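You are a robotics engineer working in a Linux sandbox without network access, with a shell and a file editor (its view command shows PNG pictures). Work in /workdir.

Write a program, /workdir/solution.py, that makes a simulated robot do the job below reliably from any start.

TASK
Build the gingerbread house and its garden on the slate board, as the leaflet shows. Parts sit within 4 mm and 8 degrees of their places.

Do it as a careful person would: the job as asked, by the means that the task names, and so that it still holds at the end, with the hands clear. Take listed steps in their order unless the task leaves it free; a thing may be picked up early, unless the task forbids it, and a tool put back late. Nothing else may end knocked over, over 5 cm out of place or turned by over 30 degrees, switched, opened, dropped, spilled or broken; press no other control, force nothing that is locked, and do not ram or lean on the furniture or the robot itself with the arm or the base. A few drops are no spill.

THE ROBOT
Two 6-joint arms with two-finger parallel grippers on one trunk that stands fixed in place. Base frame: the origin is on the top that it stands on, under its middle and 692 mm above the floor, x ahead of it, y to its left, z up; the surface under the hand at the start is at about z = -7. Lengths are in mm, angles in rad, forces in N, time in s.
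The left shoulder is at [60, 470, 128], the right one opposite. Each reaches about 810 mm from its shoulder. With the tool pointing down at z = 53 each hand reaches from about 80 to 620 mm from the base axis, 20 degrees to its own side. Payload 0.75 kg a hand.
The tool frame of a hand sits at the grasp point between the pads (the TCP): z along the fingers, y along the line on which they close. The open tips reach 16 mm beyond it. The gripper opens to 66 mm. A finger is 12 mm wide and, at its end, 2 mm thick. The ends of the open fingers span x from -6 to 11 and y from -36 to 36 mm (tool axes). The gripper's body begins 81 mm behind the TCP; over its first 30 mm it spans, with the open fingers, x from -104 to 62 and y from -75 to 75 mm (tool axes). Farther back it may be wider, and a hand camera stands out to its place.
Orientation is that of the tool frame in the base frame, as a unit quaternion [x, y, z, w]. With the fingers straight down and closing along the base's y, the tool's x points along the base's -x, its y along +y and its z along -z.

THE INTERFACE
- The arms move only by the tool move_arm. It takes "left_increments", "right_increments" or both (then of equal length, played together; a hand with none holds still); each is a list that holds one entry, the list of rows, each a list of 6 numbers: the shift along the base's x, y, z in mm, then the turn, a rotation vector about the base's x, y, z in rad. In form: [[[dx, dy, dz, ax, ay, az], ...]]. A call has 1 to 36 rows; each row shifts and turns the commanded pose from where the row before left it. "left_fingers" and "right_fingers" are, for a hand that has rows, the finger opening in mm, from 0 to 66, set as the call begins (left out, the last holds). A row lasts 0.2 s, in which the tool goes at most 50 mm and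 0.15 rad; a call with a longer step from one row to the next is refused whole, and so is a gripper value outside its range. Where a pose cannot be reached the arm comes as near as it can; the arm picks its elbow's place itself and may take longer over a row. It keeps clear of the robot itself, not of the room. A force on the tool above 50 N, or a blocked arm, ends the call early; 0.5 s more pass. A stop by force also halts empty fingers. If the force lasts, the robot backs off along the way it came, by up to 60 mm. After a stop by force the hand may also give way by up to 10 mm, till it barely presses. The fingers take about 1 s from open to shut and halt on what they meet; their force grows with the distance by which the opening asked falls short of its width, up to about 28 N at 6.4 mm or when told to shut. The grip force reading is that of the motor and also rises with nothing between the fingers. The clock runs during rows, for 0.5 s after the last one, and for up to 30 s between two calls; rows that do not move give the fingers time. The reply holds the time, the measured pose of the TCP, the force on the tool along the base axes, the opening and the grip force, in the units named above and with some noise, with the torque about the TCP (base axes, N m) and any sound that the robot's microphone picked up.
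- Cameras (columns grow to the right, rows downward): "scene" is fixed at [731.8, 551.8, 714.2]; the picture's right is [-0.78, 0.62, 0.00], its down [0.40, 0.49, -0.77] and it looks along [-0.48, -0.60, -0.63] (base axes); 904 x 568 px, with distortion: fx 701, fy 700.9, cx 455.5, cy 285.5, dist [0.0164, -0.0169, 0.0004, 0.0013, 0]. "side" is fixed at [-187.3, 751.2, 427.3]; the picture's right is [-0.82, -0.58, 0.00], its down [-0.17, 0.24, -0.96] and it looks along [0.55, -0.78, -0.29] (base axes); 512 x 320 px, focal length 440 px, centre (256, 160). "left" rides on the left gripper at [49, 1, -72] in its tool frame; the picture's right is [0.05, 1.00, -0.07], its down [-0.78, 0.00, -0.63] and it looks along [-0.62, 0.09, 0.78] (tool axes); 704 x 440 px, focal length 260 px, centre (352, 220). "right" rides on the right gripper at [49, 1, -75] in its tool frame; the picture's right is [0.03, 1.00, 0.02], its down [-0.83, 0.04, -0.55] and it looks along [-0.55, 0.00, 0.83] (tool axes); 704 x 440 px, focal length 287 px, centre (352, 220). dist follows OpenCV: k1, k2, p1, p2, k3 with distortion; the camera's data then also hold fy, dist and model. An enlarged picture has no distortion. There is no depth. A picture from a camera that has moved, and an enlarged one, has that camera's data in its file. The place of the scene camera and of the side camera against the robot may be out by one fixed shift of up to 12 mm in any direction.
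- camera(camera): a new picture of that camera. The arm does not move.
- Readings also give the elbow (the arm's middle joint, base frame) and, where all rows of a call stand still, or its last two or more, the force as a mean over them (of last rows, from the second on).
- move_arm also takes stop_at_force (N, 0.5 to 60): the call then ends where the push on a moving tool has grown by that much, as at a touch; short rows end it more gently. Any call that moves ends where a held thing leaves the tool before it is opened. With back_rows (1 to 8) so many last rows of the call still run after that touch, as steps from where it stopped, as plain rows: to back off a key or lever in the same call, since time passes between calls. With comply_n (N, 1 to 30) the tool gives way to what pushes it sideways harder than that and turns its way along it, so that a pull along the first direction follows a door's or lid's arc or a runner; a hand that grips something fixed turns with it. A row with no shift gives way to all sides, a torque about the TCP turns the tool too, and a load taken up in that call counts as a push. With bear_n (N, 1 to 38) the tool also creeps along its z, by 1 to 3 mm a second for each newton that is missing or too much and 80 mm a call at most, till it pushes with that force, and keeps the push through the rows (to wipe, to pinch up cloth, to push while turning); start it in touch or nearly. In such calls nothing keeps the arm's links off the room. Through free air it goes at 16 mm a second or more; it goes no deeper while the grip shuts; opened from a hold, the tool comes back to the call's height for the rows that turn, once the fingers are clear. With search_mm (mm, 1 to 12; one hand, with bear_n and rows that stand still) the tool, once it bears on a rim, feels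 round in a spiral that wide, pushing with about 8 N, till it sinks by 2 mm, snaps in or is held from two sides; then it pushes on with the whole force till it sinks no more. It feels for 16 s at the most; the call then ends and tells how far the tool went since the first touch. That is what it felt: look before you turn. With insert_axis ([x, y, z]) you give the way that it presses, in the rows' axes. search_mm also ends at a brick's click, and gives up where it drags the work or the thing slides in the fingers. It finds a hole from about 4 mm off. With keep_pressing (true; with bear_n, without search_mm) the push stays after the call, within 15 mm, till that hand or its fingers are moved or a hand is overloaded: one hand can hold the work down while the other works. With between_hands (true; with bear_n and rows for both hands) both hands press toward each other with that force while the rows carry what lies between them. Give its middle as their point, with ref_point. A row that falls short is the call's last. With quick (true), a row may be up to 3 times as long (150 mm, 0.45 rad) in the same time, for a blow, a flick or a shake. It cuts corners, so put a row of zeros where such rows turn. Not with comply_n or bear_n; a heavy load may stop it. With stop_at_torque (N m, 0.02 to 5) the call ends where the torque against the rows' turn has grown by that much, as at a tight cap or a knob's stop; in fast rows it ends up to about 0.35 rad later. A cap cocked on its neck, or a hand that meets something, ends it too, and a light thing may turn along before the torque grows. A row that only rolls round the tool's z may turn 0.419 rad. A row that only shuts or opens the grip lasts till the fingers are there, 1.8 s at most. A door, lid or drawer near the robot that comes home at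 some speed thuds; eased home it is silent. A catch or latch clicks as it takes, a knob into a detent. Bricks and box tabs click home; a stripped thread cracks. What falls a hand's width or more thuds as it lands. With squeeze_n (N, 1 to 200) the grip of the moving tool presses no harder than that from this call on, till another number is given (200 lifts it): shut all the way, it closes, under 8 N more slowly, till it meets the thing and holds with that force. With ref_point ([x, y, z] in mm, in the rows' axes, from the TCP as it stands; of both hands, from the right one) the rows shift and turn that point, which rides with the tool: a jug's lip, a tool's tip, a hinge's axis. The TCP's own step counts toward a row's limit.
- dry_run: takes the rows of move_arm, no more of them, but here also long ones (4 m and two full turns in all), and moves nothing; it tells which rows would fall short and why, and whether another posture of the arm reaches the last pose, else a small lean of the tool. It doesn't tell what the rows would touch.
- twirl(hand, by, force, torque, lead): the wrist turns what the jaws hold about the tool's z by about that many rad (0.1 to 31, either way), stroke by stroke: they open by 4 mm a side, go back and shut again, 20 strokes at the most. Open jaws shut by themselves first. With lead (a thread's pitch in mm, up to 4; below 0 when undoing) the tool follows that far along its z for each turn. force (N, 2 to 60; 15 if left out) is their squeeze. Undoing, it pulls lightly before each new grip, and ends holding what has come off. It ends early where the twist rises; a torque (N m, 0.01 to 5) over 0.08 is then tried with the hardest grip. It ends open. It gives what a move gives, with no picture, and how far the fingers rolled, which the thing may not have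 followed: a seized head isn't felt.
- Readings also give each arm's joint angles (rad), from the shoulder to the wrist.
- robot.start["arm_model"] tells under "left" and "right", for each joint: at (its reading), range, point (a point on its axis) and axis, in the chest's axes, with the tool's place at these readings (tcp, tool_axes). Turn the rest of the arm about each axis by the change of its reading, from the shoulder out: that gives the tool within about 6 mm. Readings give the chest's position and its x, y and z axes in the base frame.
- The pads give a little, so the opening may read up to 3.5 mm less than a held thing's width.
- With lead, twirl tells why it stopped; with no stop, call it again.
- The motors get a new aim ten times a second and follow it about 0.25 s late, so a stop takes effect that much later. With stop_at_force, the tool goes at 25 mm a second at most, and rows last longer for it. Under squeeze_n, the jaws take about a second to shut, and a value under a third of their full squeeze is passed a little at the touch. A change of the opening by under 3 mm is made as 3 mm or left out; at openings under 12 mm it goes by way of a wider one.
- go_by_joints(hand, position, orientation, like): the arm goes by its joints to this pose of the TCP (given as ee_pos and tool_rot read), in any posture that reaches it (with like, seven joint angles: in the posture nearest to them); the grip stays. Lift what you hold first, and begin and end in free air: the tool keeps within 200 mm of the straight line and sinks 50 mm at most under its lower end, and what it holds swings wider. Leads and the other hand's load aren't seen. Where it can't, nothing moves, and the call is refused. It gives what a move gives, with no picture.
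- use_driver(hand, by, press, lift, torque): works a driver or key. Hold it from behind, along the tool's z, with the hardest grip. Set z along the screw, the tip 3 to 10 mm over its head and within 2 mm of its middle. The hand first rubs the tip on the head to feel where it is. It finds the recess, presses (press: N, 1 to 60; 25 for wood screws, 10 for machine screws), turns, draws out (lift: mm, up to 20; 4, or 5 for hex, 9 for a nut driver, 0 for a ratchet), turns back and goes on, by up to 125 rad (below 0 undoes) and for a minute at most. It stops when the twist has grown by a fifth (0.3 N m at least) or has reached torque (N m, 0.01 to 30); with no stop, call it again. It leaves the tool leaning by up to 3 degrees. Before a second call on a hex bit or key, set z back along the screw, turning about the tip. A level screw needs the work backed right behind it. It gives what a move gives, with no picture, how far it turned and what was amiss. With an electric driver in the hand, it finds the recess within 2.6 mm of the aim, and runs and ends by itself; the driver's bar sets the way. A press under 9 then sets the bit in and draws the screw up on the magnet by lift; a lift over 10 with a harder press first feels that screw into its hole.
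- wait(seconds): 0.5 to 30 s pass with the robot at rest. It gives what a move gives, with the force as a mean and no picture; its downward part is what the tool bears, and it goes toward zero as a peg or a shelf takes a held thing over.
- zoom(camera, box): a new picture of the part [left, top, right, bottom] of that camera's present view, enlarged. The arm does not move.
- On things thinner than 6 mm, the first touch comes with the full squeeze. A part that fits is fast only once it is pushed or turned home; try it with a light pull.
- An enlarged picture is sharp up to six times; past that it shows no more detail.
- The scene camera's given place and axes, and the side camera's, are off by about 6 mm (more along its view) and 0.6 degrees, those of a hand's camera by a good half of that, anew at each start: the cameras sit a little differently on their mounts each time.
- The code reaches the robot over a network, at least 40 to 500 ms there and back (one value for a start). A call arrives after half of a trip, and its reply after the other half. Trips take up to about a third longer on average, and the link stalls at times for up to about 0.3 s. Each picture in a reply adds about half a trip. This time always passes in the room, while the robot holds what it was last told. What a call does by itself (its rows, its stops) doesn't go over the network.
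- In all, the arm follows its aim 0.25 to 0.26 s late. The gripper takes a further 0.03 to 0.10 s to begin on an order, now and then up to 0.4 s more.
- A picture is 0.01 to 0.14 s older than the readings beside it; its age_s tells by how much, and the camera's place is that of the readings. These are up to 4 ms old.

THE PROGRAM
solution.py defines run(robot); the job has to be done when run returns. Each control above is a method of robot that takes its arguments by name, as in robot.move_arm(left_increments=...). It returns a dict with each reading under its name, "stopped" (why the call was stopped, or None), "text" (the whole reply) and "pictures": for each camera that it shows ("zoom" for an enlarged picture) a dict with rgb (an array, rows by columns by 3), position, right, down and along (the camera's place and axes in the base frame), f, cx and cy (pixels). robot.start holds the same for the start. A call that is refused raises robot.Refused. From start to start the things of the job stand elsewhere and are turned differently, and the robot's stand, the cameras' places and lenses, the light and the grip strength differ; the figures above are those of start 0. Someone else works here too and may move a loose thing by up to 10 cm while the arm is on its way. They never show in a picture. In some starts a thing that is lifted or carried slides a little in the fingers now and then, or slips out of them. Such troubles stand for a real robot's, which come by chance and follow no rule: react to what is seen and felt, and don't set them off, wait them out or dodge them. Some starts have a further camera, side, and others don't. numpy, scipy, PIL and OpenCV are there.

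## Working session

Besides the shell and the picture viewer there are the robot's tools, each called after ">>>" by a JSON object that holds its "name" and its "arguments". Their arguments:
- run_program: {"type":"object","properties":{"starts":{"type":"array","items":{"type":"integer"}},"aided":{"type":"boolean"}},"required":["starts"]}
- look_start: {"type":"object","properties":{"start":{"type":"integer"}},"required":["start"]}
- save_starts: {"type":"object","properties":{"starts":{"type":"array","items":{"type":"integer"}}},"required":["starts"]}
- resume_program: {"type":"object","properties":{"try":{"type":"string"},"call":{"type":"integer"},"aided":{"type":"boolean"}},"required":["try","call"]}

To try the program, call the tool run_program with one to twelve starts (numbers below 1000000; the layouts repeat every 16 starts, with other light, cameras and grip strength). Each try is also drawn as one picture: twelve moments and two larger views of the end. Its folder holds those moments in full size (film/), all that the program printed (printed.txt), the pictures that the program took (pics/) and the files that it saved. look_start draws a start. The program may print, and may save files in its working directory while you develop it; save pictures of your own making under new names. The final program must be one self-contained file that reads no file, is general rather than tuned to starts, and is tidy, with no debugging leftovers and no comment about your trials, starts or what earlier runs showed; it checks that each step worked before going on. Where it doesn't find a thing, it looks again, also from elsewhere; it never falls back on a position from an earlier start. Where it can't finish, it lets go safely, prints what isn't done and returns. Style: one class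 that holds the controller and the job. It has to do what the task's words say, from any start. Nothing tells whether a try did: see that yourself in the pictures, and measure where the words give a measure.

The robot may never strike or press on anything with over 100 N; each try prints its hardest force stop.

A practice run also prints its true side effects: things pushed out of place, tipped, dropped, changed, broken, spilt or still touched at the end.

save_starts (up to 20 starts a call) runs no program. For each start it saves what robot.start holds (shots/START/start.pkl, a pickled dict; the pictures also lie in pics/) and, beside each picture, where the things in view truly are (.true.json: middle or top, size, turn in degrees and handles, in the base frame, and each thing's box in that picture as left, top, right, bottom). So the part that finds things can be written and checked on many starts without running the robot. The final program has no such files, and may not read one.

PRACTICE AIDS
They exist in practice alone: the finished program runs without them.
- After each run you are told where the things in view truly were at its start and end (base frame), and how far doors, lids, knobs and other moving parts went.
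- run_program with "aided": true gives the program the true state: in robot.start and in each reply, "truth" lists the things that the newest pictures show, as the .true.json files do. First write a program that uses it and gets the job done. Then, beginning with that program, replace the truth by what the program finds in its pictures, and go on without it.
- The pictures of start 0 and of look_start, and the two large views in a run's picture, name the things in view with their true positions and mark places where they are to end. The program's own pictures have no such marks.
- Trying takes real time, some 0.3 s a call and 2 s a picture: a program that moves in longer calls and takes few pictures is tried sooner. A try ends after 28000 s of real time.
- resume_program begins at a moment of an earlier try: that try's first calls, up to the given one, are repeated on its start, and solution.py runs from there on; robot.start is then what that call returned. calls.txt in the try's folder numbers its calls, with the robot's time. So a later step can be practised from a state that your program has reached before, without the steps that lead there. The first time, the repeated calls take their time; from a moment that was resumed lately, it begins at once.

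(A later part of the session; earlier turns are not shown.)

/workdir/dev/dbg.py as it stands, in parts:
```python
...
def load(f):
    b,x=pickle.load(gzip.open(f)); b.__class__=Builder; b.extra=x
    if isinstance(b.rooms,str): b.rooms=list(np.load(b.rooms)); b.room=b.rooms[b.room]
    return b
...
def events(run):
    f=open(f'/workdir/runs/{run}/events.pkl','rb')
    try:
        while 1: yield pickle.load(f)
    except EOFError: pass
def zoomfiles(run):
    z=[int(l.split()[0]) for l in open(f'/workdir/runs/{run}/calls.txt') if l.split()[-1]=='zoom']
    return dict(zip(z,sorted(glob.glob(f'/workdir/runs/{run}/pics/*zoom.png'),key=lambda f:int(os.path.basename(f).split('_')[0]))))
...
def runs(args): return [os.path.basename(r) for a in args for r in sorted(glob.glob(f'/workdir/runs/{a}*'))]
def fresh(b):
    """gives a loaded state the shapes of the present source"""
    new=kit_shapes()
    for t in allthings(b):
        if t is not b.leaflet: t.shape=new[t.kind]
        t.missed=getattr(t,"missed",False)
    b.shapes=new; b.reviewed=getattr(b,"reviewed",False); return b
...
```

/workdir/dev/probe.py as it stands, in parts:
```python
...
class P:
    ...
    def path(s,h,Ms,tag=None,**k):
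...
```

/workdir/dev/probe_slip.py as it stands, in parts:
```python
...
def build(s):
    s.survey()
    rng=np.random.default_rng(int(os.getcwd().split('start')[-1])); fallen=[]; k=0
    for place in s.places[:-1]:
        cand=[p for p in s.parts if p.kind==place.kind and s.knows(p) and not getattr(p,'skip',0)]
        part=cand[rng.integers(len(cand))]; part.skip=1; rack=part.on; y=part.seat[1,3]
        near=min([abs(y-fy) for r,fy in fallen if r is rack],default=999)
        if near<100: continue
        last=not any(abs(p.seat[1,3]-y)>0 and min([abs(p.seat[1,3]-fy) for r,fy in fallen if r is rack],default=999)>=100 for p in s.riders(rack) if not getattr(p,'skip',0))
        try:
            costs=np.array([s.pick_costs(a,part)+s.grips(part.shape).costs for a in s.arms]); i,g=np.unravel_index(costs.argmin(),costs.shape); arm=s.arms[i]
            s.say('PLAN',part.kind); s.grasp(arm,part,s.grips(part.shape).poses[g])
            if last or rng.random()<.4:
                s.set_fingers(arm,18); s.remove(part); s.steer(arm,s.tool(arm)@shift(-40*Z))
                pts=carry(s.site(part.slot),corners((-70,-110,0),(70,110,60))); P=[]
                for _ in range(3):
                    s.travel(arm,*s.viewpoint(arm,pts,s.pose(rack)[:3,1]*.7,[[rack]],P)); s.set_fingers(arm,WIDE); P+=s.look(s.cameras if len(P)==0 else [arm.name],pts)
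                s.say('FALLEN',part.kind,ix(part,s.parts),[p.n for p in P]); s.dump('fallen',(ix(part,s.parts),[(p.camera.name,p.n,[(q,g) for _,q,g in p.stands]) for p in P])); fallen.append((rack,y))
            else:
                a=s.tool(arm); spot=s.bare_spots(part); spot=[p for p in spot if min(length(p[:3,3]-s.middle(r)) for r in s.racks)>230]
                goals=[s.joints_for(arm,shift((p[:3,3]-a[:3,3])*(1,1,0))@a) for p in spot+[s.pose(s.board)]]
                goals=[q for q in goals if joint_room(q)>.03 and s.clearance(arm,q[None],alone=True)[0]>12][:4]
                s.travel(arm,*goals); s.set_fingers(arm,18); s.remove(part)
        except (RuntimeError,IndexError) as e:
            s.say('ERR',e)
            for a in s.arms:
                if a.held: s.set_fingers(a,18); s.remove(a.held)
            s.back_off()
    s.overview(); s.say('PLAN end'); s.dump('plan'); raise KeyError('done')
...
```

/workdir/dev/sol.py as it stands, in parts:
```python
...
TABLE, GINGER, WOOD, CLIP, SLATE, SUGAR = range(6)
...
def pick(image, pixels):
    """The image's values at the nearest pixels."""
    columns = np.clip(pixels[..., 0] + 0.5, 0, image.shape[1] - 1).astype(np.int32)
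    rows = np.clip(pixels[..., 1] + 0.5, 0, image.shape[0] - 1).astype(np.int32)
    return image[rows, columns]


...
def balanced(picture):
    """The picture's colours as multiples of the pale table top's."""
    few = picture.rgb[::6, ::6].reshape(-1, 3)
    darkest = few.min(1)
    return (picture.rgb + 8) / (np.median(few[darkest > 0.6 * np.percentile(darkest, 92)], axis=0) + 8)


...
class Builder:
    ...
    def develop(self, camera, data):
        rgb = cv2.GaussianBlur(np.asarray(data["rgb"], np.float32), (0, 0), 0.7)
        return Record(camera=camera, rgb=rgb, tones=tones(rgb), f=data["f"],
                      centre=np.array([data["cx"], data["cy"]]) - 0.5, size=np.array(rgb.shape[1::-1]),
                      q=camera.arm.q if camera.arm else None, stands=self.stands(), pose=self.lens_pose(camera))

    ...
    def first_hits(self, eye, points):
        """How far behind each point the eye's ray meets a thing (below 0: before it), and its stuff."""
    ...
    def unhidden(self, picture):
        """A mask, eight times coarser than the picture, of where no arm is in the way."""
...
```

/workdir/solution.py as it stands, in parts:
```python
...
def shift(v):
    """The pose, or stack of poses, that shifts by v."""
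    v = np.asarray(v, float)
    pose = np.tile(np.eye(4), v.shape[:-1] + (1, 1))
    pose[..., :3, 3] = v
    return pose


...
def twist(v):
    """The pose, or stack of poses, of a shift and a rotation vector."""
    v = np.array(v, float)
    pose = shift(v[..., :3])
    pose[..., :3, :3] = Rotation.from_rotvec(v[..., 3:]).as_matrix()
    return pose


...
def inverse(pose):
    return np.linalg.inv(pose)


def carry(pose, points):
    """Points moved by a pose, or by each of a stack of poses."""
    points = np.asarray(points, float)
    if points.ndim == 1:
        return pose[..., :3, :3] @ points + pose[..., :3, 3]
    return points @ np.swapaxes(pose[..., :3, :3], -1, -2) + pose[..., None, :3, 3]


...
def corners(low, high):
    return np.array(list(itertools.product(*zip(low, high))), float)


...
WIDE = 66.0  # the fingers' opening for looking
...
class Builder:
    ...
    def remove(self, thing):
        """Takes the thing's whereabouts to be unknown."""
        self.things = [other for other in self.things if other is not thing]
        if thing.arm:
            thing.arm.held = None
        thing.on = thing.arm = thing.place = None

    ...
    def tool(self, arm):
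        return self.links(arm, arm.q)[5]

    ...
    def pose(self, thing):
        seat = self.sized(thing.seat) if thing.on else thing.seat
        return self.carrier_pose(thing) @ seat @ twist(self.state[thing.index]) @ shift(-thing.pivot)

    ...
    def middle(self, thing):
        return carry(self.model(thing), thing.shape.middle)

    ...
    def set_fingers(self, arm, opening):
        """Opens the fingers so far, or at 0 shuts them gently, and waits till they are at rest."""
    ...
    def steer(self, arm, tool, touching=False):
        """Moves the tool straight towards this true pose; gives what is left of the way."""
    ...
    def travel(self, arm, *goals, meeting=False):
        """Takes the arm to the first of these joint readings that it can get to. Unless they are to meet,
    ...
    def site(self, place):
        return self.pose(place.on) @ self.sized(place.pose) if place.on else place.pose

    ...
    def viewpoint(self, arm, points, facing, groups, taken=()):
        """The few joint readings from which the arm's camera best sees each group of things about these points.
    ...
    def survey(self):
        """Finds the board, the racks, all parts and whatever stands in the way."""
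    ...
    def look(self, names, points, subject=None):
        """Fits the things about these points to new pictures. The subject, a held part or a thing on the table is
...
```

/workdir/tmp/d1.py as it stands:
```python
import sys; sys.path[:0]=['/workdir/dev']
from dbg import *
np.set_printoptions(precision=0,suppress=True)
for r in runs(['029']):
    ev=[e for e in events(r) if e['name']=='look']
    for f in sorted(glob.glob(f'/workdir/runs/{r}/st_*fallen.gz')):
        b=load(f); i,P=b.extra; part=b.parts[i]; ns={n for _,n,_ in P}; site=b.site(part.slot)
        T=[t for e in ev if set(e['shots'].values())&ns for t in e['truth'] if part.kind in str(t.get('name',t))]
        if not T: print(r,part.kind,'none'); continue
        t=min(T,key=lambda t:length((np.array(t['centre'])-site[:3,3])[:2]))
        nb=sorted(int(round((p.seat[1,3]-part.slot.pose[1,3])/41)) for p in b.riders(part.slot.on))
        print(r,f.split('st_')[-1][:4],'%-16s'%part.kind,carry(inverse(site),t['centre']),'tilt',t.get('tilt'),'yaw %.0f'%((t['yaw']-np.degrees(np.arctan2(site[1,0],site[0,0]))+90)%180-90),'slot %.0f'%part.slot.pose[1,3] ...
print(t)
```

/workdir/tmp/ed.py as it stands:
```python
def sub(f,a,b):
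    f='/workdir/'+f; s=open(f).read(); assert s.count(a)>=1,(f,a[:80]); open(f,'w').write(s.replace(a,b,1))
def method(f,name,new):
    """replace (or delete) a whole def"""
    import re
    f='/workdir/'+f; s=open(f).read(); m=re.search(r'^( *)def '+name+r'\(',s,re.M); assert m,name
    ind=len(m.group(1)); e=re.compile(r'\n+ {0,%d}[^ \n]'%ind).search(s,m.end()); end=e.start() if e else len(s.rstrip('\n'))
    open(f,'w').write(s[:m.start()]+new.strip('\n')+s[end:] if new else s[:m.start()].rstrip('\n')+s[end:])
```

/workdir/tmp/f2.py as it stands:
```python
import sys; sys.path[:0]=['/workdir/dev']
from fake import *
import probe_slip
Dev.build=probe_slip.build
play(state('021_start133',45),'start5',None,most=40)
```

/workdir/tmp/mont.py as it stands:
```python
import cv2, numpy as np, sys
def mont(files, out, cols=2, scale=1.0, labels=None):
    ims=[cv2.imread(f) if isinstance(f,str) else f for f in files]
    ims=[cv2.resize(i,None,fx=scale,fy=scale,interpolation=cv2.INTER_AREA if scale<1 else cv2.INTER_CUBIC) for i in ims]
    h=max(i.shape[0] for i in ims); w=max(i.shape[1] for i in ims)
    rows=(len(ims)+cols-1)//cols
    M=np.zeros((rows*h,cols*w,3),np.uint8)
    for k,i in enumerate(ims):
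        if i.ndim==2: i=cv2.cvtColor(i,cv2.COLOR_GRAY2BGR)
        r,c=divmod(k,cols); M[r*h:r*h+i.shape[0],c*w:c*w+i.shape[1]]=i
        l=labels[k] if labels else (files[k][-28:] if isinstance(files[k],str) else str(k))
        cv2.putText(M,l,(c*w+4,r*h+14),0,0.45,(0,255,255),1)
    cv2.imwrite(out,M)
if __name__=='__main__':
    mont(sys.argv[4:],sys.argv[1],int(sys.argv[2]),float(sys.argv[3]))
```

```bash
cd /workdir
cat > tmp/e2.py <<'EOF'
from ed import *
f='dev/probe_slip.py'
sub(f,'''                s.set_fingers(arm,18); s.remove(part); s.steer(arm,s.tool(arm)@shift(-40*Z))
                pts=carry(s.site(part.slot),corners((-70,-110,0),(70,110,60))); P=[]
                for _ in range(3):
                    s.travel(arm,*s.viewpoint(arm,pts,s.pose(rack)[:3,1]*.7,[[rack]],P)); s.set_fingers(arm,WIDE); P+=s.look(s.cameras if len(P)==0 else [arm.name],pts)
''','''                sg=rng.choice((-1,1)); M=s.pose(part); s.steer(arm,M@twist((rng.uniform(-8,8),sg*rng.uniform(-9,9),8,sg*rng.uniform(.12,.25),rng.uniform(-.15,.15),rng.uniform(-.15,.15)))@inverse(M)@s.tool(arm))
                part.trace=s.middle(part); s.set_fingers(arm,30); s.remove(part); s.steer(arm,s.tool(arm)@shift(-30*Z))
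                pts=corners((-70,-70,0),(70,70,60))+np.r_[part.trace[:2],s.table]; P=[]
                for j in range(4):
                    s.travel(arm,*s.viewpoint(arm,pts,Z,[],P)); s.set_fingers(arm,WIDE); P+=s.look([arm.name]+[k for k,c in s.cameras.items() if not c.arm and j==3],pts)
''')
sub(f,"if last or rng.random()<.4","if last or rng.random()<.45")
EOF
cd tmp && python3 e2.py && cd .. && python3 tmp/f2.py | tail -3; grep -E "FALLEN|ERR|Error" runs/f_start5/log.txt; cp dev/probe_slip.py solution.py
```

```text
KeyError('done')
real 37 cpu 37 open 14
start5 calls 232 off: ['toadstool', 'fence', 'fence', 'lower tree half', 'lower tree half', 'upper tree half', 'upper tree half', 'side wall', 'side wall', 'gable', 'gable', 'roof panel', 'roof panel', 'candy stick']
  96   138   25 FALLEN fence 10 [88, 90, 92, 94, 95, 96]
 137   194   28 FALLEN lower tree half 11 [129, 131, 133, 135, 136, 137]
 178   247   32 FALLEN side wall 3 [170, 172, 174, 176, 177, 178]
 204   280   34 FALLEN gable 5 [196, 198, 200, 202, 203, 204]
    s.overview(); s.say('PLAN end'); s.dump('plan'); raise KeyError('done')
KeyError: 'done'
```

>>> {"name": "run_program", "arguments": {"starts": [104,105,108,109,110,111,112,113,115], "aided": true}}

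```text
start 104: the program ran to its end; ended at 303 s after 204 calls; force stops 0; side effects: none; picture: runs/031_start104/film.png
truly, at the start (base frame, mm): slate board middle [431.0, 82.0, 1.0], turned -94.0 degrees; gingerbread side wall middle [370.0, 395.0, 47.0], turned -112.0 degrees; gingerbread side wall middle [329.0, 411.0, 47.0], turned -112.0 degrees; gingerbread gable middle [411.0, 379.0, 75.0], turned 68.0 degrees; gingerbread gable middle [452.0, 363.0, 75.0], turned 68.0 degrees; gingerbread lower tree half middle [453.0, -176.0, 49.0], turned -89.0 degrees; gingerbread lower tree half middle [412.0, -177.0, 49.0], turned 91.0 degrees; gingerbread upper tree half middle [371.0, -178.0, 49.0], turned -89.0 degrees; gingerbread upper tree half middle [494.0, -175.0, 49.0], turned 92.0 degrees; gingerbread fence middle [249.0, -181.0, 27.0], turned 91.0 degrees; gingerbread fence middle [290.0, -180.0, 27.0], turned 91.0 degrees; gingerbread toadstool middle [330.0, -179.0, 30.0], turned 91.0 degrees; gingerbread roof panel middle [288.0, 428.0, 51.0], turned -112.0 degrees; gingerbread roof panel middle [247.0, 444.0, 51.0], turned -112.0 degrees; candy stick middle [153.0, -81.0, -2.0], turned 71.0 degrees; narrow biscuit rack middle [371.0, -178.0, 6.0], turned -89.0 degrees
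truly, at the end (base frame, mm): slate board middle [431.0, 82.0, 1.0], turned -94.0 degrees; gingerbread side wall middle [390.0, 387.0, 50.0], turned -112.0 degrees; gingerbread side wall middle [329.0, 411.0, 47.0], turned -112.0 degrees; gingerbread gable middle [418.0, 376.0, 75.0], turned 68.0 degrees; gingerbread gable middle [452.0, 363.0, 75.0], turned 68.0 degrees; gingerbread lower tree half middle [474.0, -175.0, 53.0], turned -89.0 degrees; gingerbread lower tree half middle [252.0, -48.0, 13.0], turned -88.0 degrees; gingerbread upper tree half middle [371.0, -178.0, 49.0], turned -89.0 degrees; gingerbread upper tree half middle [498.0, -175.0, 49.0], turned 91.0 degrees; gingerbread fence middle [248.0, -181.0, 27.0], turned 91.0 degrees; gingerbread fence middle [289.0, -185.0, 27.0], turned 91.0 degrees; gingerbread toadstool middle [153.0, -266.0, 16.0], turned 92.0 degrees; gingerbread roof panel middle [293.0, 426.0, 51.0], turned -112.0 degrees; gingerbread roof panel middle [268.0, 436.0, 57.0], turned -112.0 degrees; candy stick middle [153.0, -81.0, -2.0], turned 71.0 degrees; wide biscuit rack middle [350.0, 403.0, 6.0], turned -112.0 degrees
KeyError('done')
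real 263 cpu 27 open 14

start 105: the program ran to its end; ended at 363 s after 243 calls; force stops 0; side effects: none; picture: runs/031_start105/film.png
truly, at the start (base frame, mm): slate board middle [256.0, -51.0, 1.0], turned 162.0 degrees; gingerbread side wall middle [319.0, 283.0, 46.0], turned -87.0 degrees; gingerbread side wall middle [276.0, 281.0, 46.0], turned -87.0 degrees; gingerbread gable middle [362.0, 285.0, 73.0], turned 93.0 degrees; gingerbread gable middle [406.0, 287.0, 73.0], turned 93.0 degrees; gingerbread lower tree half middle [590.0, -303.0, 48.0], turned -84.0 degrees; gingerbread lower tree half middle [550.0, -308.0, 48.0], turned -84.0 degrees; gingerbread upper tree half middle [470.0, -316.0, 48.0], turned 96.0 degrees; gingerbread upper tree half middle [510.0, -312.0, 48.0], turned 96.0 degrees; gingerbread fence middle [349.0, -330.0, 26.0], turned 96.0 degrees; gingerbread fence middle [389.0, -325.0, 26.0], turned 96.0 degrees; gingerbread toadstool middle [429.0, -321.0, 29.0], turned 96.0 degrees; gingerbread roof panel middle [189.0, 278.0, 50.0], turned 93.0 degrees; gingerbread roof panel middle [232.0, 279.0, 50.0], turned 93.0 degrees; candy stick middle [296.0, -387.0, -3.0], turned 87.0 degrees; wide biscuit rack middle [297.0, 282.0, 5.0], turned -87.0 degrees
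truly, at the end (base frame, mm): slate board middle [256.0, -51.0, 1.0], turned 162.0 degrees; gingerbread side wall middle [496.0, 496.0, -5.0], turned -87.0 degrees; gingerbread side wall middle [402.0, 484.0, -5.0], turned -87.0 degrees; gingerbread gable middle [562.0, 455.0, 9.0], turned 93.0 degrees; gingerbread gable middle [542.0, 447.0, 2.0], turned 92.0 degrees; gingerbread lower tree half middle [594.0, -303.0, 48.0], turned -84.0 degrees; gingerbread lower tree half middle [569.0, -306.0, 52.0], turned -84.0 degrees; gingerbread upper tree half middle [469.0, -317.0, 48.0], turned 96.0 degrees; gingerbread upper tree half middle [509.0, -312.0, 48.0], turned 96.0 degrees; gingerbread fence middle [348.0, -329.0, 26.0], turned 96.0 degrees; gingerbread fence middle [389.0, -326.0, 26.0], turned 96.0 degrees; gingerbread toadstool middle [315.0, -240.0, -5.0], turned -123.0 degrees; gingerbread roof panel middle [437.0, 95.0, 36.0], turned 93.0 degrees; gingerbread roof panel middle [275.0, 282.0, 23.0], turned 93.0 degrees; candy stick middle [296.0, -387.0, -3.0], turned 87.0 degrees; wide biscuit rack middle [297.0, 282.0, 5.0], turned -87.0 degrees
KeyError('done')
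real 309 cpu 30 open 14

start 108: the program ran to its end; ended at 400 s after 255 calls; force stops 0; side effects: none; picture: runs/031_start108/film.png
truly, at the start (base frame, mm): slate board middle [204.0, 60.0, 1.0], turned 178.0 degrees; gingerbread side wall middle [373.0, 277.0, 43.0], turned 106.0 degrees; gingerbread side wall middle [412.0, 288.0, 43.0], turned 106.0 degrees; gingerbread gable middle [528.0, 321.0, 69.0], turned 106.0 degrees; gingerbread gable middle [566.0, 331.0, 69.0], turned 106.0 degrees; gingerbread lower tree half middle [219.0, -159.0, 45.0], turned 97.0 degrees; gingerbread lower tree half middle [256.0, -155.0, 45.0], turned 97.0 degrees; gingerbread upper tree half middle [293.0, -150.0, 45.0], turned 97.0 degrees; gingerbread upper tree half middle [330.0, -146.0, 45.0], turned 97.0 degrees; gingerbread fence middle [108.0, -173.0, 24.0], turned 97.0 degrees; gingerbread fence middle [145.0, -168.0, 24.0], turned 97.0 degrees; gingerbread toadstool middle [182.0, -164.0, 28.0], turned 97.0 degrees; gingerbread roof panel middle [450.0, 299.0, 47.0], turned 106.0 degrees; gingerbread roof panel middle [489.0, 310.0, 47.0], turned 106.0 degrees; candy stick middle [201.0, -305.0, -2.0], turned 14.0 degrees; wide biscuit rack middle [470.0, 304.0, 6.0], turned -74.0 degrees
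truly, at the end (base frame, mm): slate board middle [204.0, 60.0, 1.0], turned 178.0 degrees; gingerbread side wall middle [207.0, 311.0, 2.0], turned 110.0 degrees; gingerbread side wall middle [205.0, 350.0, -4.0], turned 105.0 degrees; gingerbread gable middle [516.0, 321.0, 68.0], turned 106.0 degrees; gingerbread gable middle [438.0, 79.0, 56.0], turned 105.0 degrees; gingerbread lower tree half middle [271.0, -384.0, 32.0], turned 96.0 degrees; gingerbread lower tree half middle [424.0, -11.0, 12.0], turned -81.0 degrees; gingerbread upper tree half middle [257.0, -153.0, 22.0], turned 91.0 degrees; gingerbread upper tree half middle [426.0, -246.0, -4.0], turned -166.0 degrees; gingerbread fence middle [109.0, -174.0, 24.0], turned 97.0 degrees; gingerbread fence middle [145.0, -168.0, 24.0], turned 97.0 degrees; gingerbread toadstool middle [252.0, -300.0, 13.0], turned -80.0 degrees; gingerbread roof panel middle [450.0, 299.0, 47.0], turned 106.0 degrees; gingerbread roof panel middle [489.0, 310.0, 47.0], turned 106.0 degrees; candy stick middle [198.0, -298.0, -2.0], turned 16.0 degrees; stick rest middle [160.0, -270.0, 6.0], turned -69.0 degrees
KeyError('done')
real 333 cpu 32 open 14

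start 109: the program ran to its end; ended at 443 s after 301 calls; force stops 0; side effects: none; picture: runs/031_start109/film.png
truly, at the start (base frame, mm): slate board middle [221.0, 67.0, 1.0], turned -173.0 degrees; gingerbread side wall middle [281.0, 387.0, 46.0], turned 79.0 degrees; gingerbread side wall middle [366.0, 371.0, 46.0], turned -101.0 degrees; gingerbread gable middle [451.0, 355.0, 74.0], turned 79.0 degrees; gingerbread gable middle [494.0, 347.0, 74.0], turned 79.0 degrees; gingerbread lower tree half middle [556.0, -201.0, 48.0], turned -79.0 degrees; gingerbread lower tree half middle [516.0, -209.0, 48.0], turned 101.0 degrees; gingerbread upper tree half middle [476.0, -217.0, 48.0], turned 101.0 degrees; gingerbread upper tree half middle [437.0, -224.0, 48.0], turned -79.0 degrees; gingerbread fence middle [318.0, -247.0, 26.0], turned 101.0 degrees; gingerbread fence middle [358.0, -239.0, 26.0], turned 101.0 degrees; gingerbread toadstool middle [397.0, -232.0, 29.0], turned 101.0 degrees; gingerbread roof panel middle [323.0, 379.0, 50.0], turned -101.0 degrees; gingerbread roof panel middle [408.0, 363.0, 50.0], turned 79.0 degrees; candy stick middle [219.0, -89.0, 3.0], turned -139.0 degrees; wide biscuit rack middle [387.0, 367.0, 6.0], turned -101.0 degrees
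truly, at the end (base frame, mm): slate board middle [221.0, 68.0, 1.0], turned -173.0 degrees; gingerbread side wall middle [382.0, 145.0, 7.0], turned 79.0 degrees; gingerbread side wall middle [407.0, 128.0, 6.0], turned -101.0 degrees; gingerbread gable middle [431.0, 129.0, 13.0], turned 78.0 degrees; gingerbread gable middle [409.0, 150.0, 14.0], turned 79.0 degrees; gingerbread lower tree half middle [471.0, -462.0, 34.0], turned -80.0 degrees; gingerbread lower tree half middle [481.0, -547.0, 13.0], turned -77.0 degrees; gingerbread upper tree half middle [515.0, -204.0, 23.0], turned 101.0 degrees; gingerbread upper tree half middle [230.0, -336.0, 13.0], turned 91.0 degrees; gingerbread fence middle [251.0, -259.0, -5.0], turned 94.0 degrees; gingerbread fence middle [195.0, -206.0, 12.0], turned 102.0 degrees; gingerbread toadstool middle [210.0, -181.0, 15.0], turned 102.0 degrees; gingerbread roof panel middle [282.0, 392.0, 23.0], turned -108.0 degrees; gingerbread roof panel middle [472.0, 79.0, 6.0], turned 77.0 degrees; candy stick middle [219.0, -89.0, 3.0], turned -139.0 degrees; stick rest middle [327.0, -382.0, 3.0], turned -126.0 degrees
KeyError('done')
real 357 cpu 31 open 14

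start 110: the program ran to its end; ended at 436 s after 273 calls; force stops 0; side effects: none; picture: runs/031_start110/film.png
truly, at the start (base frame, mm): slate board middle [249.0, 94.0, 2.0], turned -111.0 degrees; gingerbread side wall middle [243.0, 419.0, 47.0], turned 97.0 degrees; gingerbread side wall middle [286.0, 424.0, 47.0], turned 97.0 degrees; gingerbread gable middle [416.0, 441.0, 75.0], turned 97.0 degrees; gingerbread gable middle [373.0, 436.0, 75.0], turned -83.0 degrees; gingerbread lower tree half middle [376.0, -192.0, 49.0], turned 102.0 degrees; gingerbread lower tree half middle [297.0, -209.0, 49.0], turned -78.0 degrees; gingerbread upper tree half middle [336.0, -201.0, 49.0], turned -78.0 degrees; gingerbread upper tree half middle [416.0, -184.0, 49.0], turned 102.0 degrees; gingerbread fence middle [177.0, -235.0, 27.0], turned 102.0 degrees; gingerbread fence middle [217.0, -227.0, 27.0], turned 102.0 degrees; gingerbread toadstool middle [257.0, -218.0, 30.0], turned 102.0 degrees; gingerbread roof panel middle [330.0, 430.0, 51.0], turned -83.0 degrees; gingerbread roof panel middle [460.0, 447.0, 51.0], turned -83.0 degrees; candy stick middle [319.0, -379.0, -2.0], turned 6.0 degrees; narrow biscuit rack middle [297.0, -209.0, 7.0], turned -78.0 degrees
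truly, at the end (base frame, mm): slate board middle [249.0, 94.0, 2.0], turned -111.0 degrees; gingerbread side wall middle [250.0, 91.0, 18.0], turned 112.0 degrees; gingerbread side wall middle [209.0, 85.0, 17.0], turned 103.0 degrees; gingerbread gable middle [267.0, 65.0, 21.0], turned 115.0 degrees; gingerbread gable middle [271.0, 71.0, 28.0], turned -89.0 degrees; gingerbread lower tree half middle [375.0, -193.0, 49.0], turned 102.0 degrees; gingerbread lower tree half middle [257.0, -226.0, 24.0], turned -75.0 degrees; gingerbread upper tree half middle [335.0, -201.0, 49.0], turned -78.0 degrees; gingerbread upper tree half middle [412.0, -193.0, 49.0], turned 102.0 degrees; gingerbread fence middle [327.0, -456.0, 13.0], turned 102.0 degrees; gingerbread fence middle [240.0, -488.0, 13.0], turned 102.0 degrees; gingerbread toadstool middle [243.0, -304.0, -4.0], turned 22.0 degrees; gingerbread roof panel middle [373.0, 439.0, 24.0], turned -81.0 degrees; gingerbread roof panel middle [398.0, 56.0, 7.0], turned -104.0 degrees; candy stick middle [319.0, -379.0, -2.0], turned 6.0 degrees; coconut milk tin middle [479.0, 269.0, 50.0], turned -20.0 degrees
KeyError('done')
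real 370 cpu 41 open 14

start 111: the program ran to its end; ended at 268 s after 192 calls; force stops 0; side effects: none; picture: runs/031_start111/film.png
truly, at the start (base frame, mm): slate board middle [318.0, 66.0, 0.0], turned -6.0 degrees; gingerbread side wall middle [403.0, 369.0, 46.0], turned 106.0 degrees; gingerbread side wall middle [445.0, 381.0, 46.0], turned 106.0 degrees; gingerbread gable middle [488.0, 393.0, 74.0], turned 106.0 degrees; gingerbread gable middle [530.0, 405.0, 74.0], turned 106.0 degrees; gingerbread lower tree half middle [379.0, -215.0, 48.0], turned -84.0 degrees; gingerbread lower tree half middle [339.0, -220.0, 48.0], turned -84.0 degrees; gingerbread upper tree half middle [298.0, -224.0, 48.0], turned -84.0 degrees; gingerbread upper tree half middle [257.0, -229.0, 48.0], turned -84.0 degrees; gingerbread fence middle [135.0, -243.0, 25.0], turned 96.0 degrees; gingerbread fence middle [176.0, -238.0, 25.0], turned 96.0 degrees; gingerbread toadstool middle [217.0, -233.0, 29.0], turned 97.0 degrees; gingerbread roof panel middle [318.0, 345.0, 50.0], turned 106.0 degrees; gingerbread roof panel middle [361.0, 357.0, 50.0], turned 106.0 degrees; candy stick middle [250.0, -454.0, -3.0], turned 31.0 degrees; narrow biscuit rack middle [257.0, -229.0, 5.0], turned -84.0 degrees
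truly, at the end (base frame, mm): slate board middle [318.0, 66.0, 0.0], turned -6.0 degrees; gingerbread side wall middle [440.0, 389.0, 23.0], turned 107.0 degrees; gingerbread side wall middle [328.0, 36.0, 42.0], turned 106.0 degrees; gingerbread gable middle [484.0, 392.0, 74.0], turned 106.0 degrees; gingerbread gable middle [509.0, 408.0, 83.0], turned 103.0 degrees; gingerbread lower tree half middle [431.0, -221.0, 33.0], turned -91.0 degrees; gingerbread lower tree half middle [339.0, -220.0, 48.0], turned -84.0 degrees; gingerbread upper tree half middle [298.0, -224.0, 48.0], turned -84.0 degrees; gingerbread upper tree half middle [257.0, -229.0, 48.0], turned -84.0 degrees; gingerbread fence middle [135.0, -243.0, 25.0], turned 96.0 degrees; gingerbread fence middle [176.0, -238.0, 25.0], turned 96.0 degrees; gingerbread toadstool middle [214.0, -233.0, 29.0], turned 96.0 degrees; gingerbread roof panel middle [318.0, 345.0, 50.0], turned 106.0 degrees; gingerbread roof panel middle [360.0, 357.0, 50.0], turned 106.0 degrees; candy stick middle [250.0, -454.0, -3.0], turned 31.0 degrees; stick rest middle [224.0, -368.0, 5.0], turned 92.0 degrees
KeyError('done')
real 247 cpu 29 open 14

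start 112: the program ran to its end; ended at 275 s after 163 calls; force stops 0; side effects: none; picture: runs/031_start112/film.png
truly, at the start (base frame, mm): slate board middle [302.0, -55.0, 2.0], turned -90.0 degrees; gingerbread side wall middle [154.0, 290.0, 45.0], turned 91.0 degrees; gingerbread side wall middle [278.0, 291.0, 45.0], turned -89.0 degrees; gingerbread gable middle [237.0, 291.0, 71.0], turned 91.0 degrees; gingerbread gable middle [361.0, 292.0, 71.0], turned 91.0 degrees; gingerbread lower tree half middle [415.0, -312.0, 47.0], turned 96.0 degrees; gingerbread lower tree half middle [454.0, -309.0, 47.0], turned -84.0 degrees; gingerbread upper tree half middle [339.0, -320.0, 47.0], turned 96.0 degrees; gingerbread upper tree half middle [377.0, -316.0, 47.0], turned -84.0 degrees; gingerbread fence middle [223.0, -331.0, 26.0], turned 96.0 degrees; gingerbread fence middle [262.0, -327.0, 26.0], turned 96.0 degrees; gingerbread toadstool middle [300.0, -324.0, 29.0], turned 96.0 degrees; gingerbread roof panel middle [195.0, 290.0, 49.0], turned 91.0 degrees; gingerbread roof panel middle [319.0, 292.0, 49.0], turned -89.0 degrees; candy stick middle [176.0, -188.0, 7.0], turned -159.0 degrees; coconut milk tin middle [478.0, 174.0, 43.0], turned -137.0 degrees
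truly, at the end (base frame, mm): slate board middle [302.0, -55.0, 2.0], turned -90.0 degrees; gingerbread side wall middle [137.0, -3.0, 31.0], turned 91.0 degrees; gingerbread side wall middle [294.0, 294.0, 49.0], turned -89.0 degrees; gingerbread gable middle [237.0, 291.0, 71.0], turned 91.0 degrees; gingerbread gable middle [361.0, 292.0, 71.0], turned 91.0 degrees; gingerbread lower tree half middle [389.0, -317.0, 57.0], turned 99.0 degrees; gingerbread lower tree half middle [453.0, -309.0, 47.0], turned -84.0 degrees; gingerbread upper tree half middle [338.0, -320.0, 47.0], turned 96.0 degrees; gingerbread upper tree half middle [372.0, -317.0, 47.0], turned -84.0 degrees; gingerbread fence middle [223.0, -331.0, 26.0], turned 96.0 degrees; gingerbread fence middle [261.0, -327.0, 26.0], turned 96.0 degrees; gingerbread toadstool middle [352.0, -442.0, -4.0], turned 150.0 degrees; gingerbread roof panel middle [195.0, 290.0, 49.0], turned 91.0 degrees; gingerbread roof panel middle [324.0, 292.0, 49.0], turned -89.0 degrees; candy stick middle [176.0, -188.0, 7.0], turned -159.0 degrees; narrow biscuit rack middle [338.0, -320.0, 6.0], turned -84.0 degrees
KeyError('done')
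real 240 cpu 28 open 14

start 113: the program ran to its end; ended at 298 s after 204 calls; force stops 0; side effects: none; picture: runs/031_start113/film.png
truly, at the start (base frame, mm): slate board middle [323.0, 74.0, 3.0], turned -96.0 degrees; gingerbread side wall middle [269.0, 426.0, 49.0], turned 109.0 degrees; gingerbread side wall middle [312.0, 440.0, 49.0], turned 109.0 degrees; gingerbread gable middle [439.0, 483.0, 78.0], turned 109.0 degrees; gingerbread gable middle [482.0, 497.0, 78.0], turned 109.0 degrees; gingerbread lower tree half middle [304.0, -214.0, 51.0], turned 94.0 degrees; gingerbread lower tree half middle [387.0, -208.0, 51.0], turned -86.0 degrees; gingerbread upper tree half middle [346.0, -211.0, 51.0], turned -86.0 degrees; gingerbread upper tree half middle [429.0, -205.0, 51.0], turned 94.0 degrees; gingerbread fence middle [179.0, -223.0, 28.0], turned 94.0 degrees; gingerbread fence middle [221.0, -220.0, 28.0], turned 94.0 degrees; gingerbread toadstool middle [262.0, -217.0, 32.0], turned 94.0 degrees; gingerbread roof panel middle [354.0, 454.0, 53.0], turned 109.0 degrees; gingerbread roof panel middle [397.0, 468.0, 53.0], turned 109.0 degrees; candy stick middle [358.0, -346.0, -1.0], turned 20.0 degrees; narrow biscuit rack middle [304.0, -214.0, 7.0], turned -86.0 degrees
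truly, at the end (base frame, mm): slate board middle [323.0, 74.0, 3.0], turned -96.0 degrees; gingerbread side wall middle [112.0, 217.0, 35.0], turned 108.0 degrees; gingerbread side wall middle [370.0, 88.0, 7.0], turned 105.0 degrees; gingerbread gable middle [439.0, 483.0, 78.0], turned 108.0 degrees; gingerbread gable middle [490.0, 496.0, 78.0], turned 108.0 degrees; gingerbread lower tree half middle [309.0, -214.0, 51.0], turned 94.0 degrees; gingerbread lower tree half middle [361.0, -193.0, 62.0], turned -107.0 degrees; gingerbread upper tree half middle [341.0, -211.0, 51.0], turned -86.0 degrees; gingerbread upper tree half middle [429.0, -205.0, 51.0], turned 94.0 degrees; gingerbread fence middle [179.0, -223.0, 28.0], turned 94.0 degrees; gingerbread fence middle [221.0, -220.0, 28.0], turned 94.0 degrees; gingerbread toadstool middle [281.0, -226.0, 33.0], turned 94.0 degrees; gingerbread roof panel middle [316.0, 426.0, 26.0], turned 108.0 degrees; gingerbread roof panel middle [396.0, 468.0, 53.0], turned 108.0 degrees; candy stick middle [358.0, -346.0, -1.0], turned 20.0 degrees; stick rest middle [340.0, -295.0, 5.0], turned -84.0 degrees
KeyError('done')
real 265 cpu 28 open 14

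start 115: the program ran to its end; ended at 446 s after 246 calls; force stops 0; side effects: none; picture: runs/031_start115/film.png
truly, at the start (base frame, mm): slate board middle [232.0, -8.0, 9.0], turned 91.0 degrees; gingerbread side wall middle [158.0, 234.0, 53.0], turned 117.0 degrees; gingerbread side wall middle [196.0, 253.0, 53.0], turned 117.0 degrees; gingerbread gable middle [308.0, 311.0, 80.0], turned 117.0 degrees; gingerbread gable middle [346.0, 330.0, 80.0], turned 117.0 degrees; gingerbread lower tree half middle [333.0, -259.0, 55.0], turned 96.0 degrees; gingerbread lower tree half middle [450.0, -246.0, 55.0], turned 96.0 degrees; gingerbread upper tree half middle [411.0, -250.0, 55.0], turned 96.0 degrees; gingerbread upper tree half middle [372.0, -255.0, 55.0], turned 96.0 degrees; gingerbread fence middle [216.0, -272.0, 33.0], turned 96.0 degrees; gingerbread fence middle [255.0, -268.0, 33.0], turned 96.0 degrees; gingerbread toadstool middle [294.0, -263.0, 36.0], turned 96.0 degrees; gingerbread roof panel middle [233.0, 272.0, 57.0], turned 117.0 degrees; gingerbread roof panel middle [271.0, 292.0, 57.0], turned 117.0 degrees; candy stick middle [278.0, -420.0, 6.0], turned 8.0 degrees; gherkins jar middle [482.0, 69.0, 66.0], turned -136.0 degrees
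truly, at the end (base frame, mm): slate board middle [232.0, -8.0, 9.0], turned 91.0 degrees; gingerbread side wall middle [218.0, -3.0, 59.0], turned 115.0 degrees; gingerbread side wall middle [521.0, 382.0, 3.0], turned 116.0 degrees; gingerbread gable middle [308.0, 311.0, 80.0], turned 117.0 degrees; gingerbread gable middle [405.0, 357.0, 18.0], turned 115.0 degrees; gingerbread lower tree half middle [336.0, -253.0, 55.0], turned 96.0 degrees; gingerbread lower tree half middle [454.0, -251.0, 55.0], turned 96.0 degrees; gingerbread upper tree half middle [411.0, -251.0, 55.0], turned 96.0 degrees; gingerbread upper tree half middle [372.0, -255.0, 55.0], turned 96.0 degrees; gingerbread fence middle [441.0, -497.0, 19.0], turned 96.0 degrees; gingerbread fence middle [229.0, -12.0, 18.0], turned 111.0 degrees; gingerbread toadstool middle [227.0, -44.0, 13.0], turned 122.0 degrees; gingerbread roof panel middle [193.0, 247.0, 31.0], turned 123.0 degrees; gingerbread roof panel middle [271.0, 292.0, 57.0], turned 117.0 degrees; candy stick middle [278.0, -420.0, 6.0], turned 8.0 degrees; stick rest middle [296.0, -346.0, 13.0], turned -81.0 degrees
KeyError('done')
real 355 cpu 30 open 14
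```

```bash
cd /workdir && cp dev/sol_023.py solution.py && sed -i "s/\['029'\]/sys.argv[1:]/; s/^print(t)//" tmp/d1.py && python3 tmp/d1.py 031; cat > tmp/d2.py <<'EOF'
import sys; sys.path[:0]=['/workdir/dev']
from dbg import *
fs=[]
for r in runs(['031']):
    Zf=zoomfiles(r)
    for f in sorted(glob.glob(f'/workdir/runs/{r}/st_*fallen.gz')):
        b=load(f); fs.append(Zf[b.extra[1][1][1]])
print(' '.join(fs[:20]))
EOF
python3 tmp/mont.py tmp/m.png 4 0.55 $(python3 tmp/d2.py)
```

```text
031_start104 0081 fence            [-9.  6. 19.] tilt 0 yaw -1 slot 80 [-5, -4, -3, -2, 1]
031_start104 0123 lower tree half  [ -6. -16.  45.] tilt 32 yaw -1 slot -80 [-1, 2, 5]
031_start104 0150 side wall        [ -2. -28.  42.] tilt 36 yaw -1 slot -21 [-2, -1, 1, 2, 3]
031_start104 0176 roof panel       [  2. -28.  49.] tilt 33 yaw -1 slot 108 [-5, -4, -2, -1]
031_start105 0081 fence            [-2. -5. 22.] tilt 0 yaw -1 slot 120 [-6, -5, -4, -3, -1]
031_start105 0110 lower tree half  [ -5. -25.  48.] tilt 32 yaw -1 slot -80 [-1, 1, 2, 4]
031_start105 0215 roof panel       [ -2. -51.  19.] tilt 90 yaw 0 slot 64 []
031_start108 0084 fence            [ 1. -4. 18.] tilt 0 yaw 1 slot 120 [-6, -5, -4, -3, -1]
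031_start108 0156 upper tree half  [ 5. 33. 17.] tilt 90 yaw -5 slot -80 [4]
031_start108 0227 gable            [10.  9. 62.] tilt 12 yaw 1 slot -64 [1, 2]
031_start109 0095 fence            [ -2.  68. -12.] tilt 90 yaw -7 slot 120 [-6, -5, -4, -3]
031_start109 0171 upper tree half  [  2. -40.  16.] tilt 90 yaw -0 slot -40 []
031_start109 0273 roof panel       [ 3. 42. 16.] tilt 90 yaw -8 slot 65 []
031_start110 0113 lower tree half  [-8. 43. 16.] tilt 90 yaw 2 slot 0 [-3, -2, -1]
031_start110 0141 upper tree half  [-9.  6. 42.] tilt 7 yaw -1 slot -120 [1, 2]
031_start110 0245 roof panel       [  3. -45.  17.] tilt 90 yaw 1 slot 21 []
031_start111 0068 toadstool        [-0. -0. 24.] tilt 10 yaw -0 slot 40 [-4, -3, -2, -1, 1, 2]
031_start111 0096 lower tree half  [-1. 38. 43.] tilt 0 yaw -0 slot -120 [1, 2, 3, 5, 6]
031_start111 0137 side wall        [ 10. -44.  18.] tilt 90 yaw 1 slot 21 [-3, -2, 1, 2]
031_start111 0164 gable            [10. 18. 78.] tilt 24 yaw -3 slot -108 [1, 4, 5]
031_start112 0068 toadstool        [-127.  -39.  -11.] tilt 90 yaw 55 slot 40 [-4, -3, -2, -1, 1, 2]
031_start112 0094 lower tree half  [-5. 28. 50.] tilt 25 yaw 4 slot -80 [-1, 1, 2, 4, 5]
031_start112 0135 side wall        [  5. -12.  42.] tilt 44 yaw 1 slot -22 [-2, -1, 1, 2]
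031_start113 0067 toadstool        [ -7. -15.  25.] tilt 64 yaw 0 slot 40 [-4, -3, -2, -1, 1, 2]
031_start113 0093 lower tree half  [20. 29. 54.] tilt 28 yaw -21 slot -80 [-1, 1, 2, 4, 5]
031_start113 0150 gable            [ 5. -3. 71.] tilt 7 yaw -0 slot -108 [1, 2, 3]
031_start113 0176 roof panel       [  7. -38.  46.] tilt 0 yaw -0 slot 21 [-2, -1]
031_start115 0109 lower tree half  [ 4. -9. 41.] tilt 7 yaw -0 slot 0 [-3, -2, -1]
031_start115 0135 lower tree half  [-7. -9. 41.] tilt 7 yaw -0 slot -120 [1, 2]
031_start115 0192 gable            [-2. 40. 66.] tilt 0 yaw -0 slot -107 [1, 2, 3]
031_start115 0218 roof panel       [ -2. -45.  43.] tilt 0 yaw -0 slot 22 [-2, -1]
```

View /workdir/tmp/m.png

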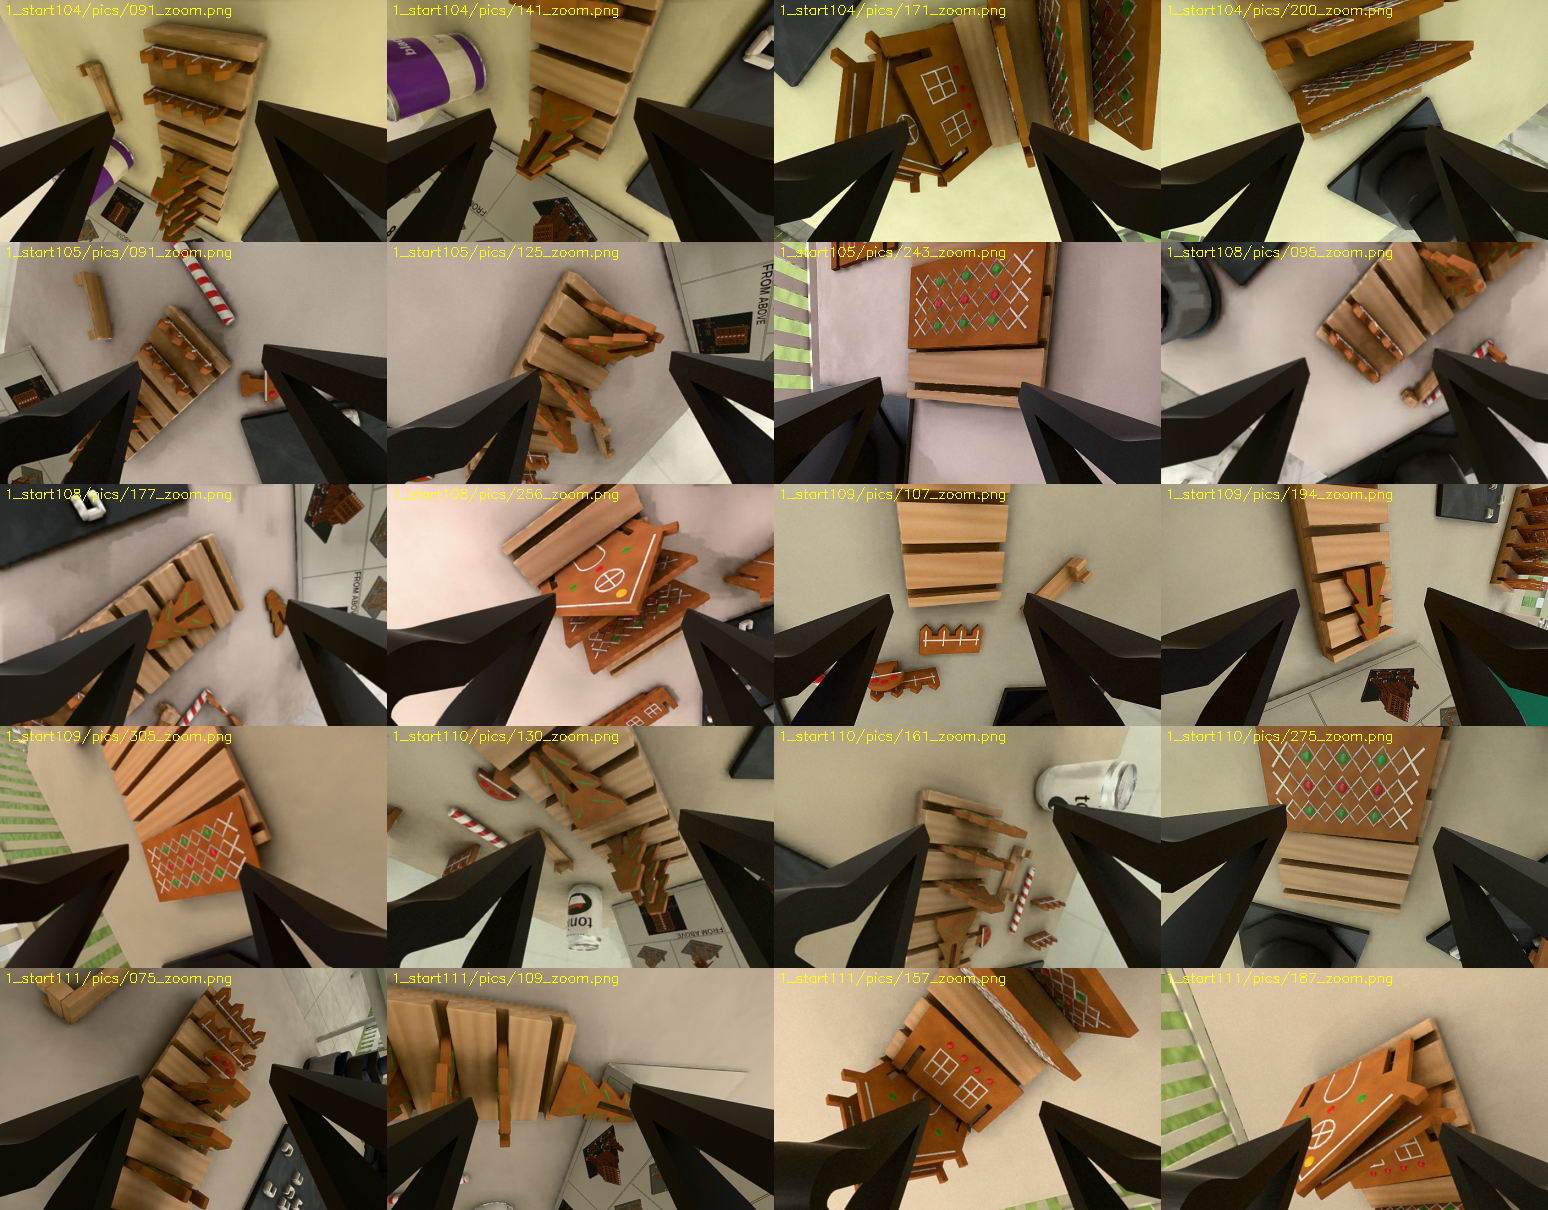

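```bash
cd /workdir && cat > dev/fallen.py <<'EOF'
import sys; sys.path[:0]=['/workdir/dev']
from dbg import *
def cases(args,only=None):
    k=-1
    for r in runs(args):
        ev=[e for e in events(r) if e['name']=='look']; Zf=zoomfiles(r)
        for f in sorted(glob.glob(f'/workdir/runs/{r}/st_*fallen.gz')):
            k+=1
            if only and k not in only: continue
            b=fresh(load(f)); i,S=b.extra; part=b.parts[i]; ns={n for _,n,_ in S}; P=[]; now=[(a.q,a.gap) for a in b.arms]
            for name,n,st in S:
                for a,(a.q,a.gap) in zip(b.arms,st): pass
                P.append(b.develop(b.cameras[name],u.load(Zf[n])))
            for a,(a.q,a.gap) in zip(b.arms,now): pass
            T=[t for e in ev if set(e['shots'].values())&ns for t in e['truth']]
            yield k,r,b,part,P,T
EOF
cat > tmp/c1.py <<'EOF'
import sys; sys.path[:0]=['/workdir/dev']
from fallen import *
np.set_printoptions(precision=2,suppress=True,linewidth=200)
for k,r,b,part,P,T in cases(['031'],[0,4,7,10,13,16,20,23,27,2,9]):
    for p in (P[1],P[-1]):
        px=np.stack(np.meshgrid(*(np.arange(0,n,6) for n in p.size)),-1).reshape(-1,2); eye=p.pose[:3,3]
        pts=carry(p.pose,np.c_[(px-p.centre)/p.f,np.ones(len(px))]); d,stuff=b.first_hits(eye,pts); ok=pick(b.unhidden(p),px/8)
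        L=np.log(pick(balanced(p),px)); w=pick(p.tones,px)[:,0]; w=w-np.median(w[ok&(stuff==TABLE)])
        print(k,p.camera.name[:2],*[(s,np.percentile((L[:,0]-L[:,1])[ok&(stuff==s)],(15,50,85)),np.percentile(w[ok&(stuff==s)],(15,50,85))) for s in (GINGER,WOOD) if (ok&(stuff==s)).sum()>10])
EOF
python3 tmp/c1.py | sed 's/array//g'
```

```text
0 ri (1, ([0.24, 0.45, 0.51]), ([2.27, 3.9 , 4.51])) (2, ([0.17, 0.22, 0.34]), ([1.21, 1.67, 3.06]))
0 si (1, ([0.32, 0.47, 0.51]), ([2.84, 4.14, 4.53])) (2, ([0.18, 0.21, 0.3 ]), ([1.31, 1.59, 2.69]))
2 le (1, ([0.29, 0.47, 0.53]), ([1.95, 4.15, 4.7 ])) (2, ([0.21, 0.29, 0.51]), ([1.46, 2.37, 4.68]))
2 si (1, ([0.36, 0.47, 0.52]), ([2.79, 4.24, 4.62])) (2, ([0.17, 0.21, 0.31]), ([1.29, 1.61, 2.79]))
4 ri (1, ([0.14, 0.49, 0.56]), ([0.88, 3.49, 4.36])) (2, ([0.19, 0.26, 0.4 ]), ([1.4 , 2.  , 3.27]))
4 si (1, ([0.3 , 0.52, 0.58]), ([2.57, 4.09, 4.54])) (2, ([0.18, 0.25, 0.36]), ([1.29, 1.87, 3.1 ]))
7 ri (1, ([0.37, 0.5 , 0.56]), ([2.84, 3.77, 4.19])) (2, ([0.19, 0.24, 0.34]), ([1.31, 1.75, 2.74]))
7 si (1, ([0.32, 0.48, 0.57]), ([2.34, 3.53, 4.26])) (2, ([0.14, 0.21, 0.31]), ([1.05, 1.54, 2.46]))
9 le (1, ([0.26, 0.48, 0.56]), ([1.88, 3.31, 4.07])) (2, ([0.18, 0.23, 0.47]), ([1.22, 1.53, 3.19]))
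9 si (1, ([0.33, 0.51, 0.57]), ([2.42, 3.85, 4.32])) (2, ([0.16, 0.19, 0.33]), ([1.12, 1.33, 2.65]))
10 ri (2, ([0.19, 0.22, 0.39]), ([1.37, 1.6 , 3.26]))
10 si (1, ([0.52, 0.54, 0.6 ]), ([3.89, 4.05, 4.7 ])) (2, ([0.17, 0.22, 0.28]), ([1.29, 1.68, 2.19]))
13 ri (1, ([0.2 , 0.36, 0.4 ]), ([1.89, 2.95, 3.21])) (2, ([0.1 , 0.13, 0.34]), ([0.8 , 1.05, 2.62]))
13 si (1, ([0.25, 0.32, 0.37]), ([2.01, 2.41, 2.81])) (2, ([0.07, 0.11, 0.16]), ([0.61, 0.94, 1.34]))
16 ri (1, ([0.29, 0.5 , 0.54]), ([2.51, 4.04, 4.46])) (2, ([0.16, 0.22, 0.3 ]), ([1.21, 1.71, 2.45]))
16 si (1, ([0.26, 0.44, 0.53]), ([2.33, 3.61, 4.39])) (2, ([0.16, 0.19, 0.25]), ([1.33, 1.62, 2.22]))
20 ri (1, ([0.31, 0.46, 0.52]), ([2.16, 3.22, 3.77])) (2, ([0.2 , 0.26, 0.31]), ([1.09, 1.65, 2.24]))
20 si (1, ([0.26, 0.42, 0.47]), ([2.11, 3.41, 3.77])) (2, ([0.  , 0.17, 0.27]), ([0.21, 1.3 , 2.37]))
23 ri (1, ([0.29, 0.4 , 0.47]), ([2.4 , 3.02, 3.6 ])) (2, ([0.15, 0.2 , 0.28]), ([1.08, 1.5 , 2.3 ]))
23 si (1, ([0.13, 0.41, 0.48]), ([1.37, 3.02, 3.61])) (2, ([0.03, 0.18, 0.25]), ([0.3 , 1.31, 1.92]))
27 ri (1, ([0.17, 0.33, 0.4 ]), ([2.35, 3.61, 3.99])) (2, ([0.09, 0.12, 0.21]), ([1.08, 1.44, 2.66]))
27 si (1, ([0.2 , 0.34, 0.4 ]), ([2.31, 3.54, 3.83])) (2, ([0.06, 0.12, 0.16]), ([0.82, 1.57, 2.47]))
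```

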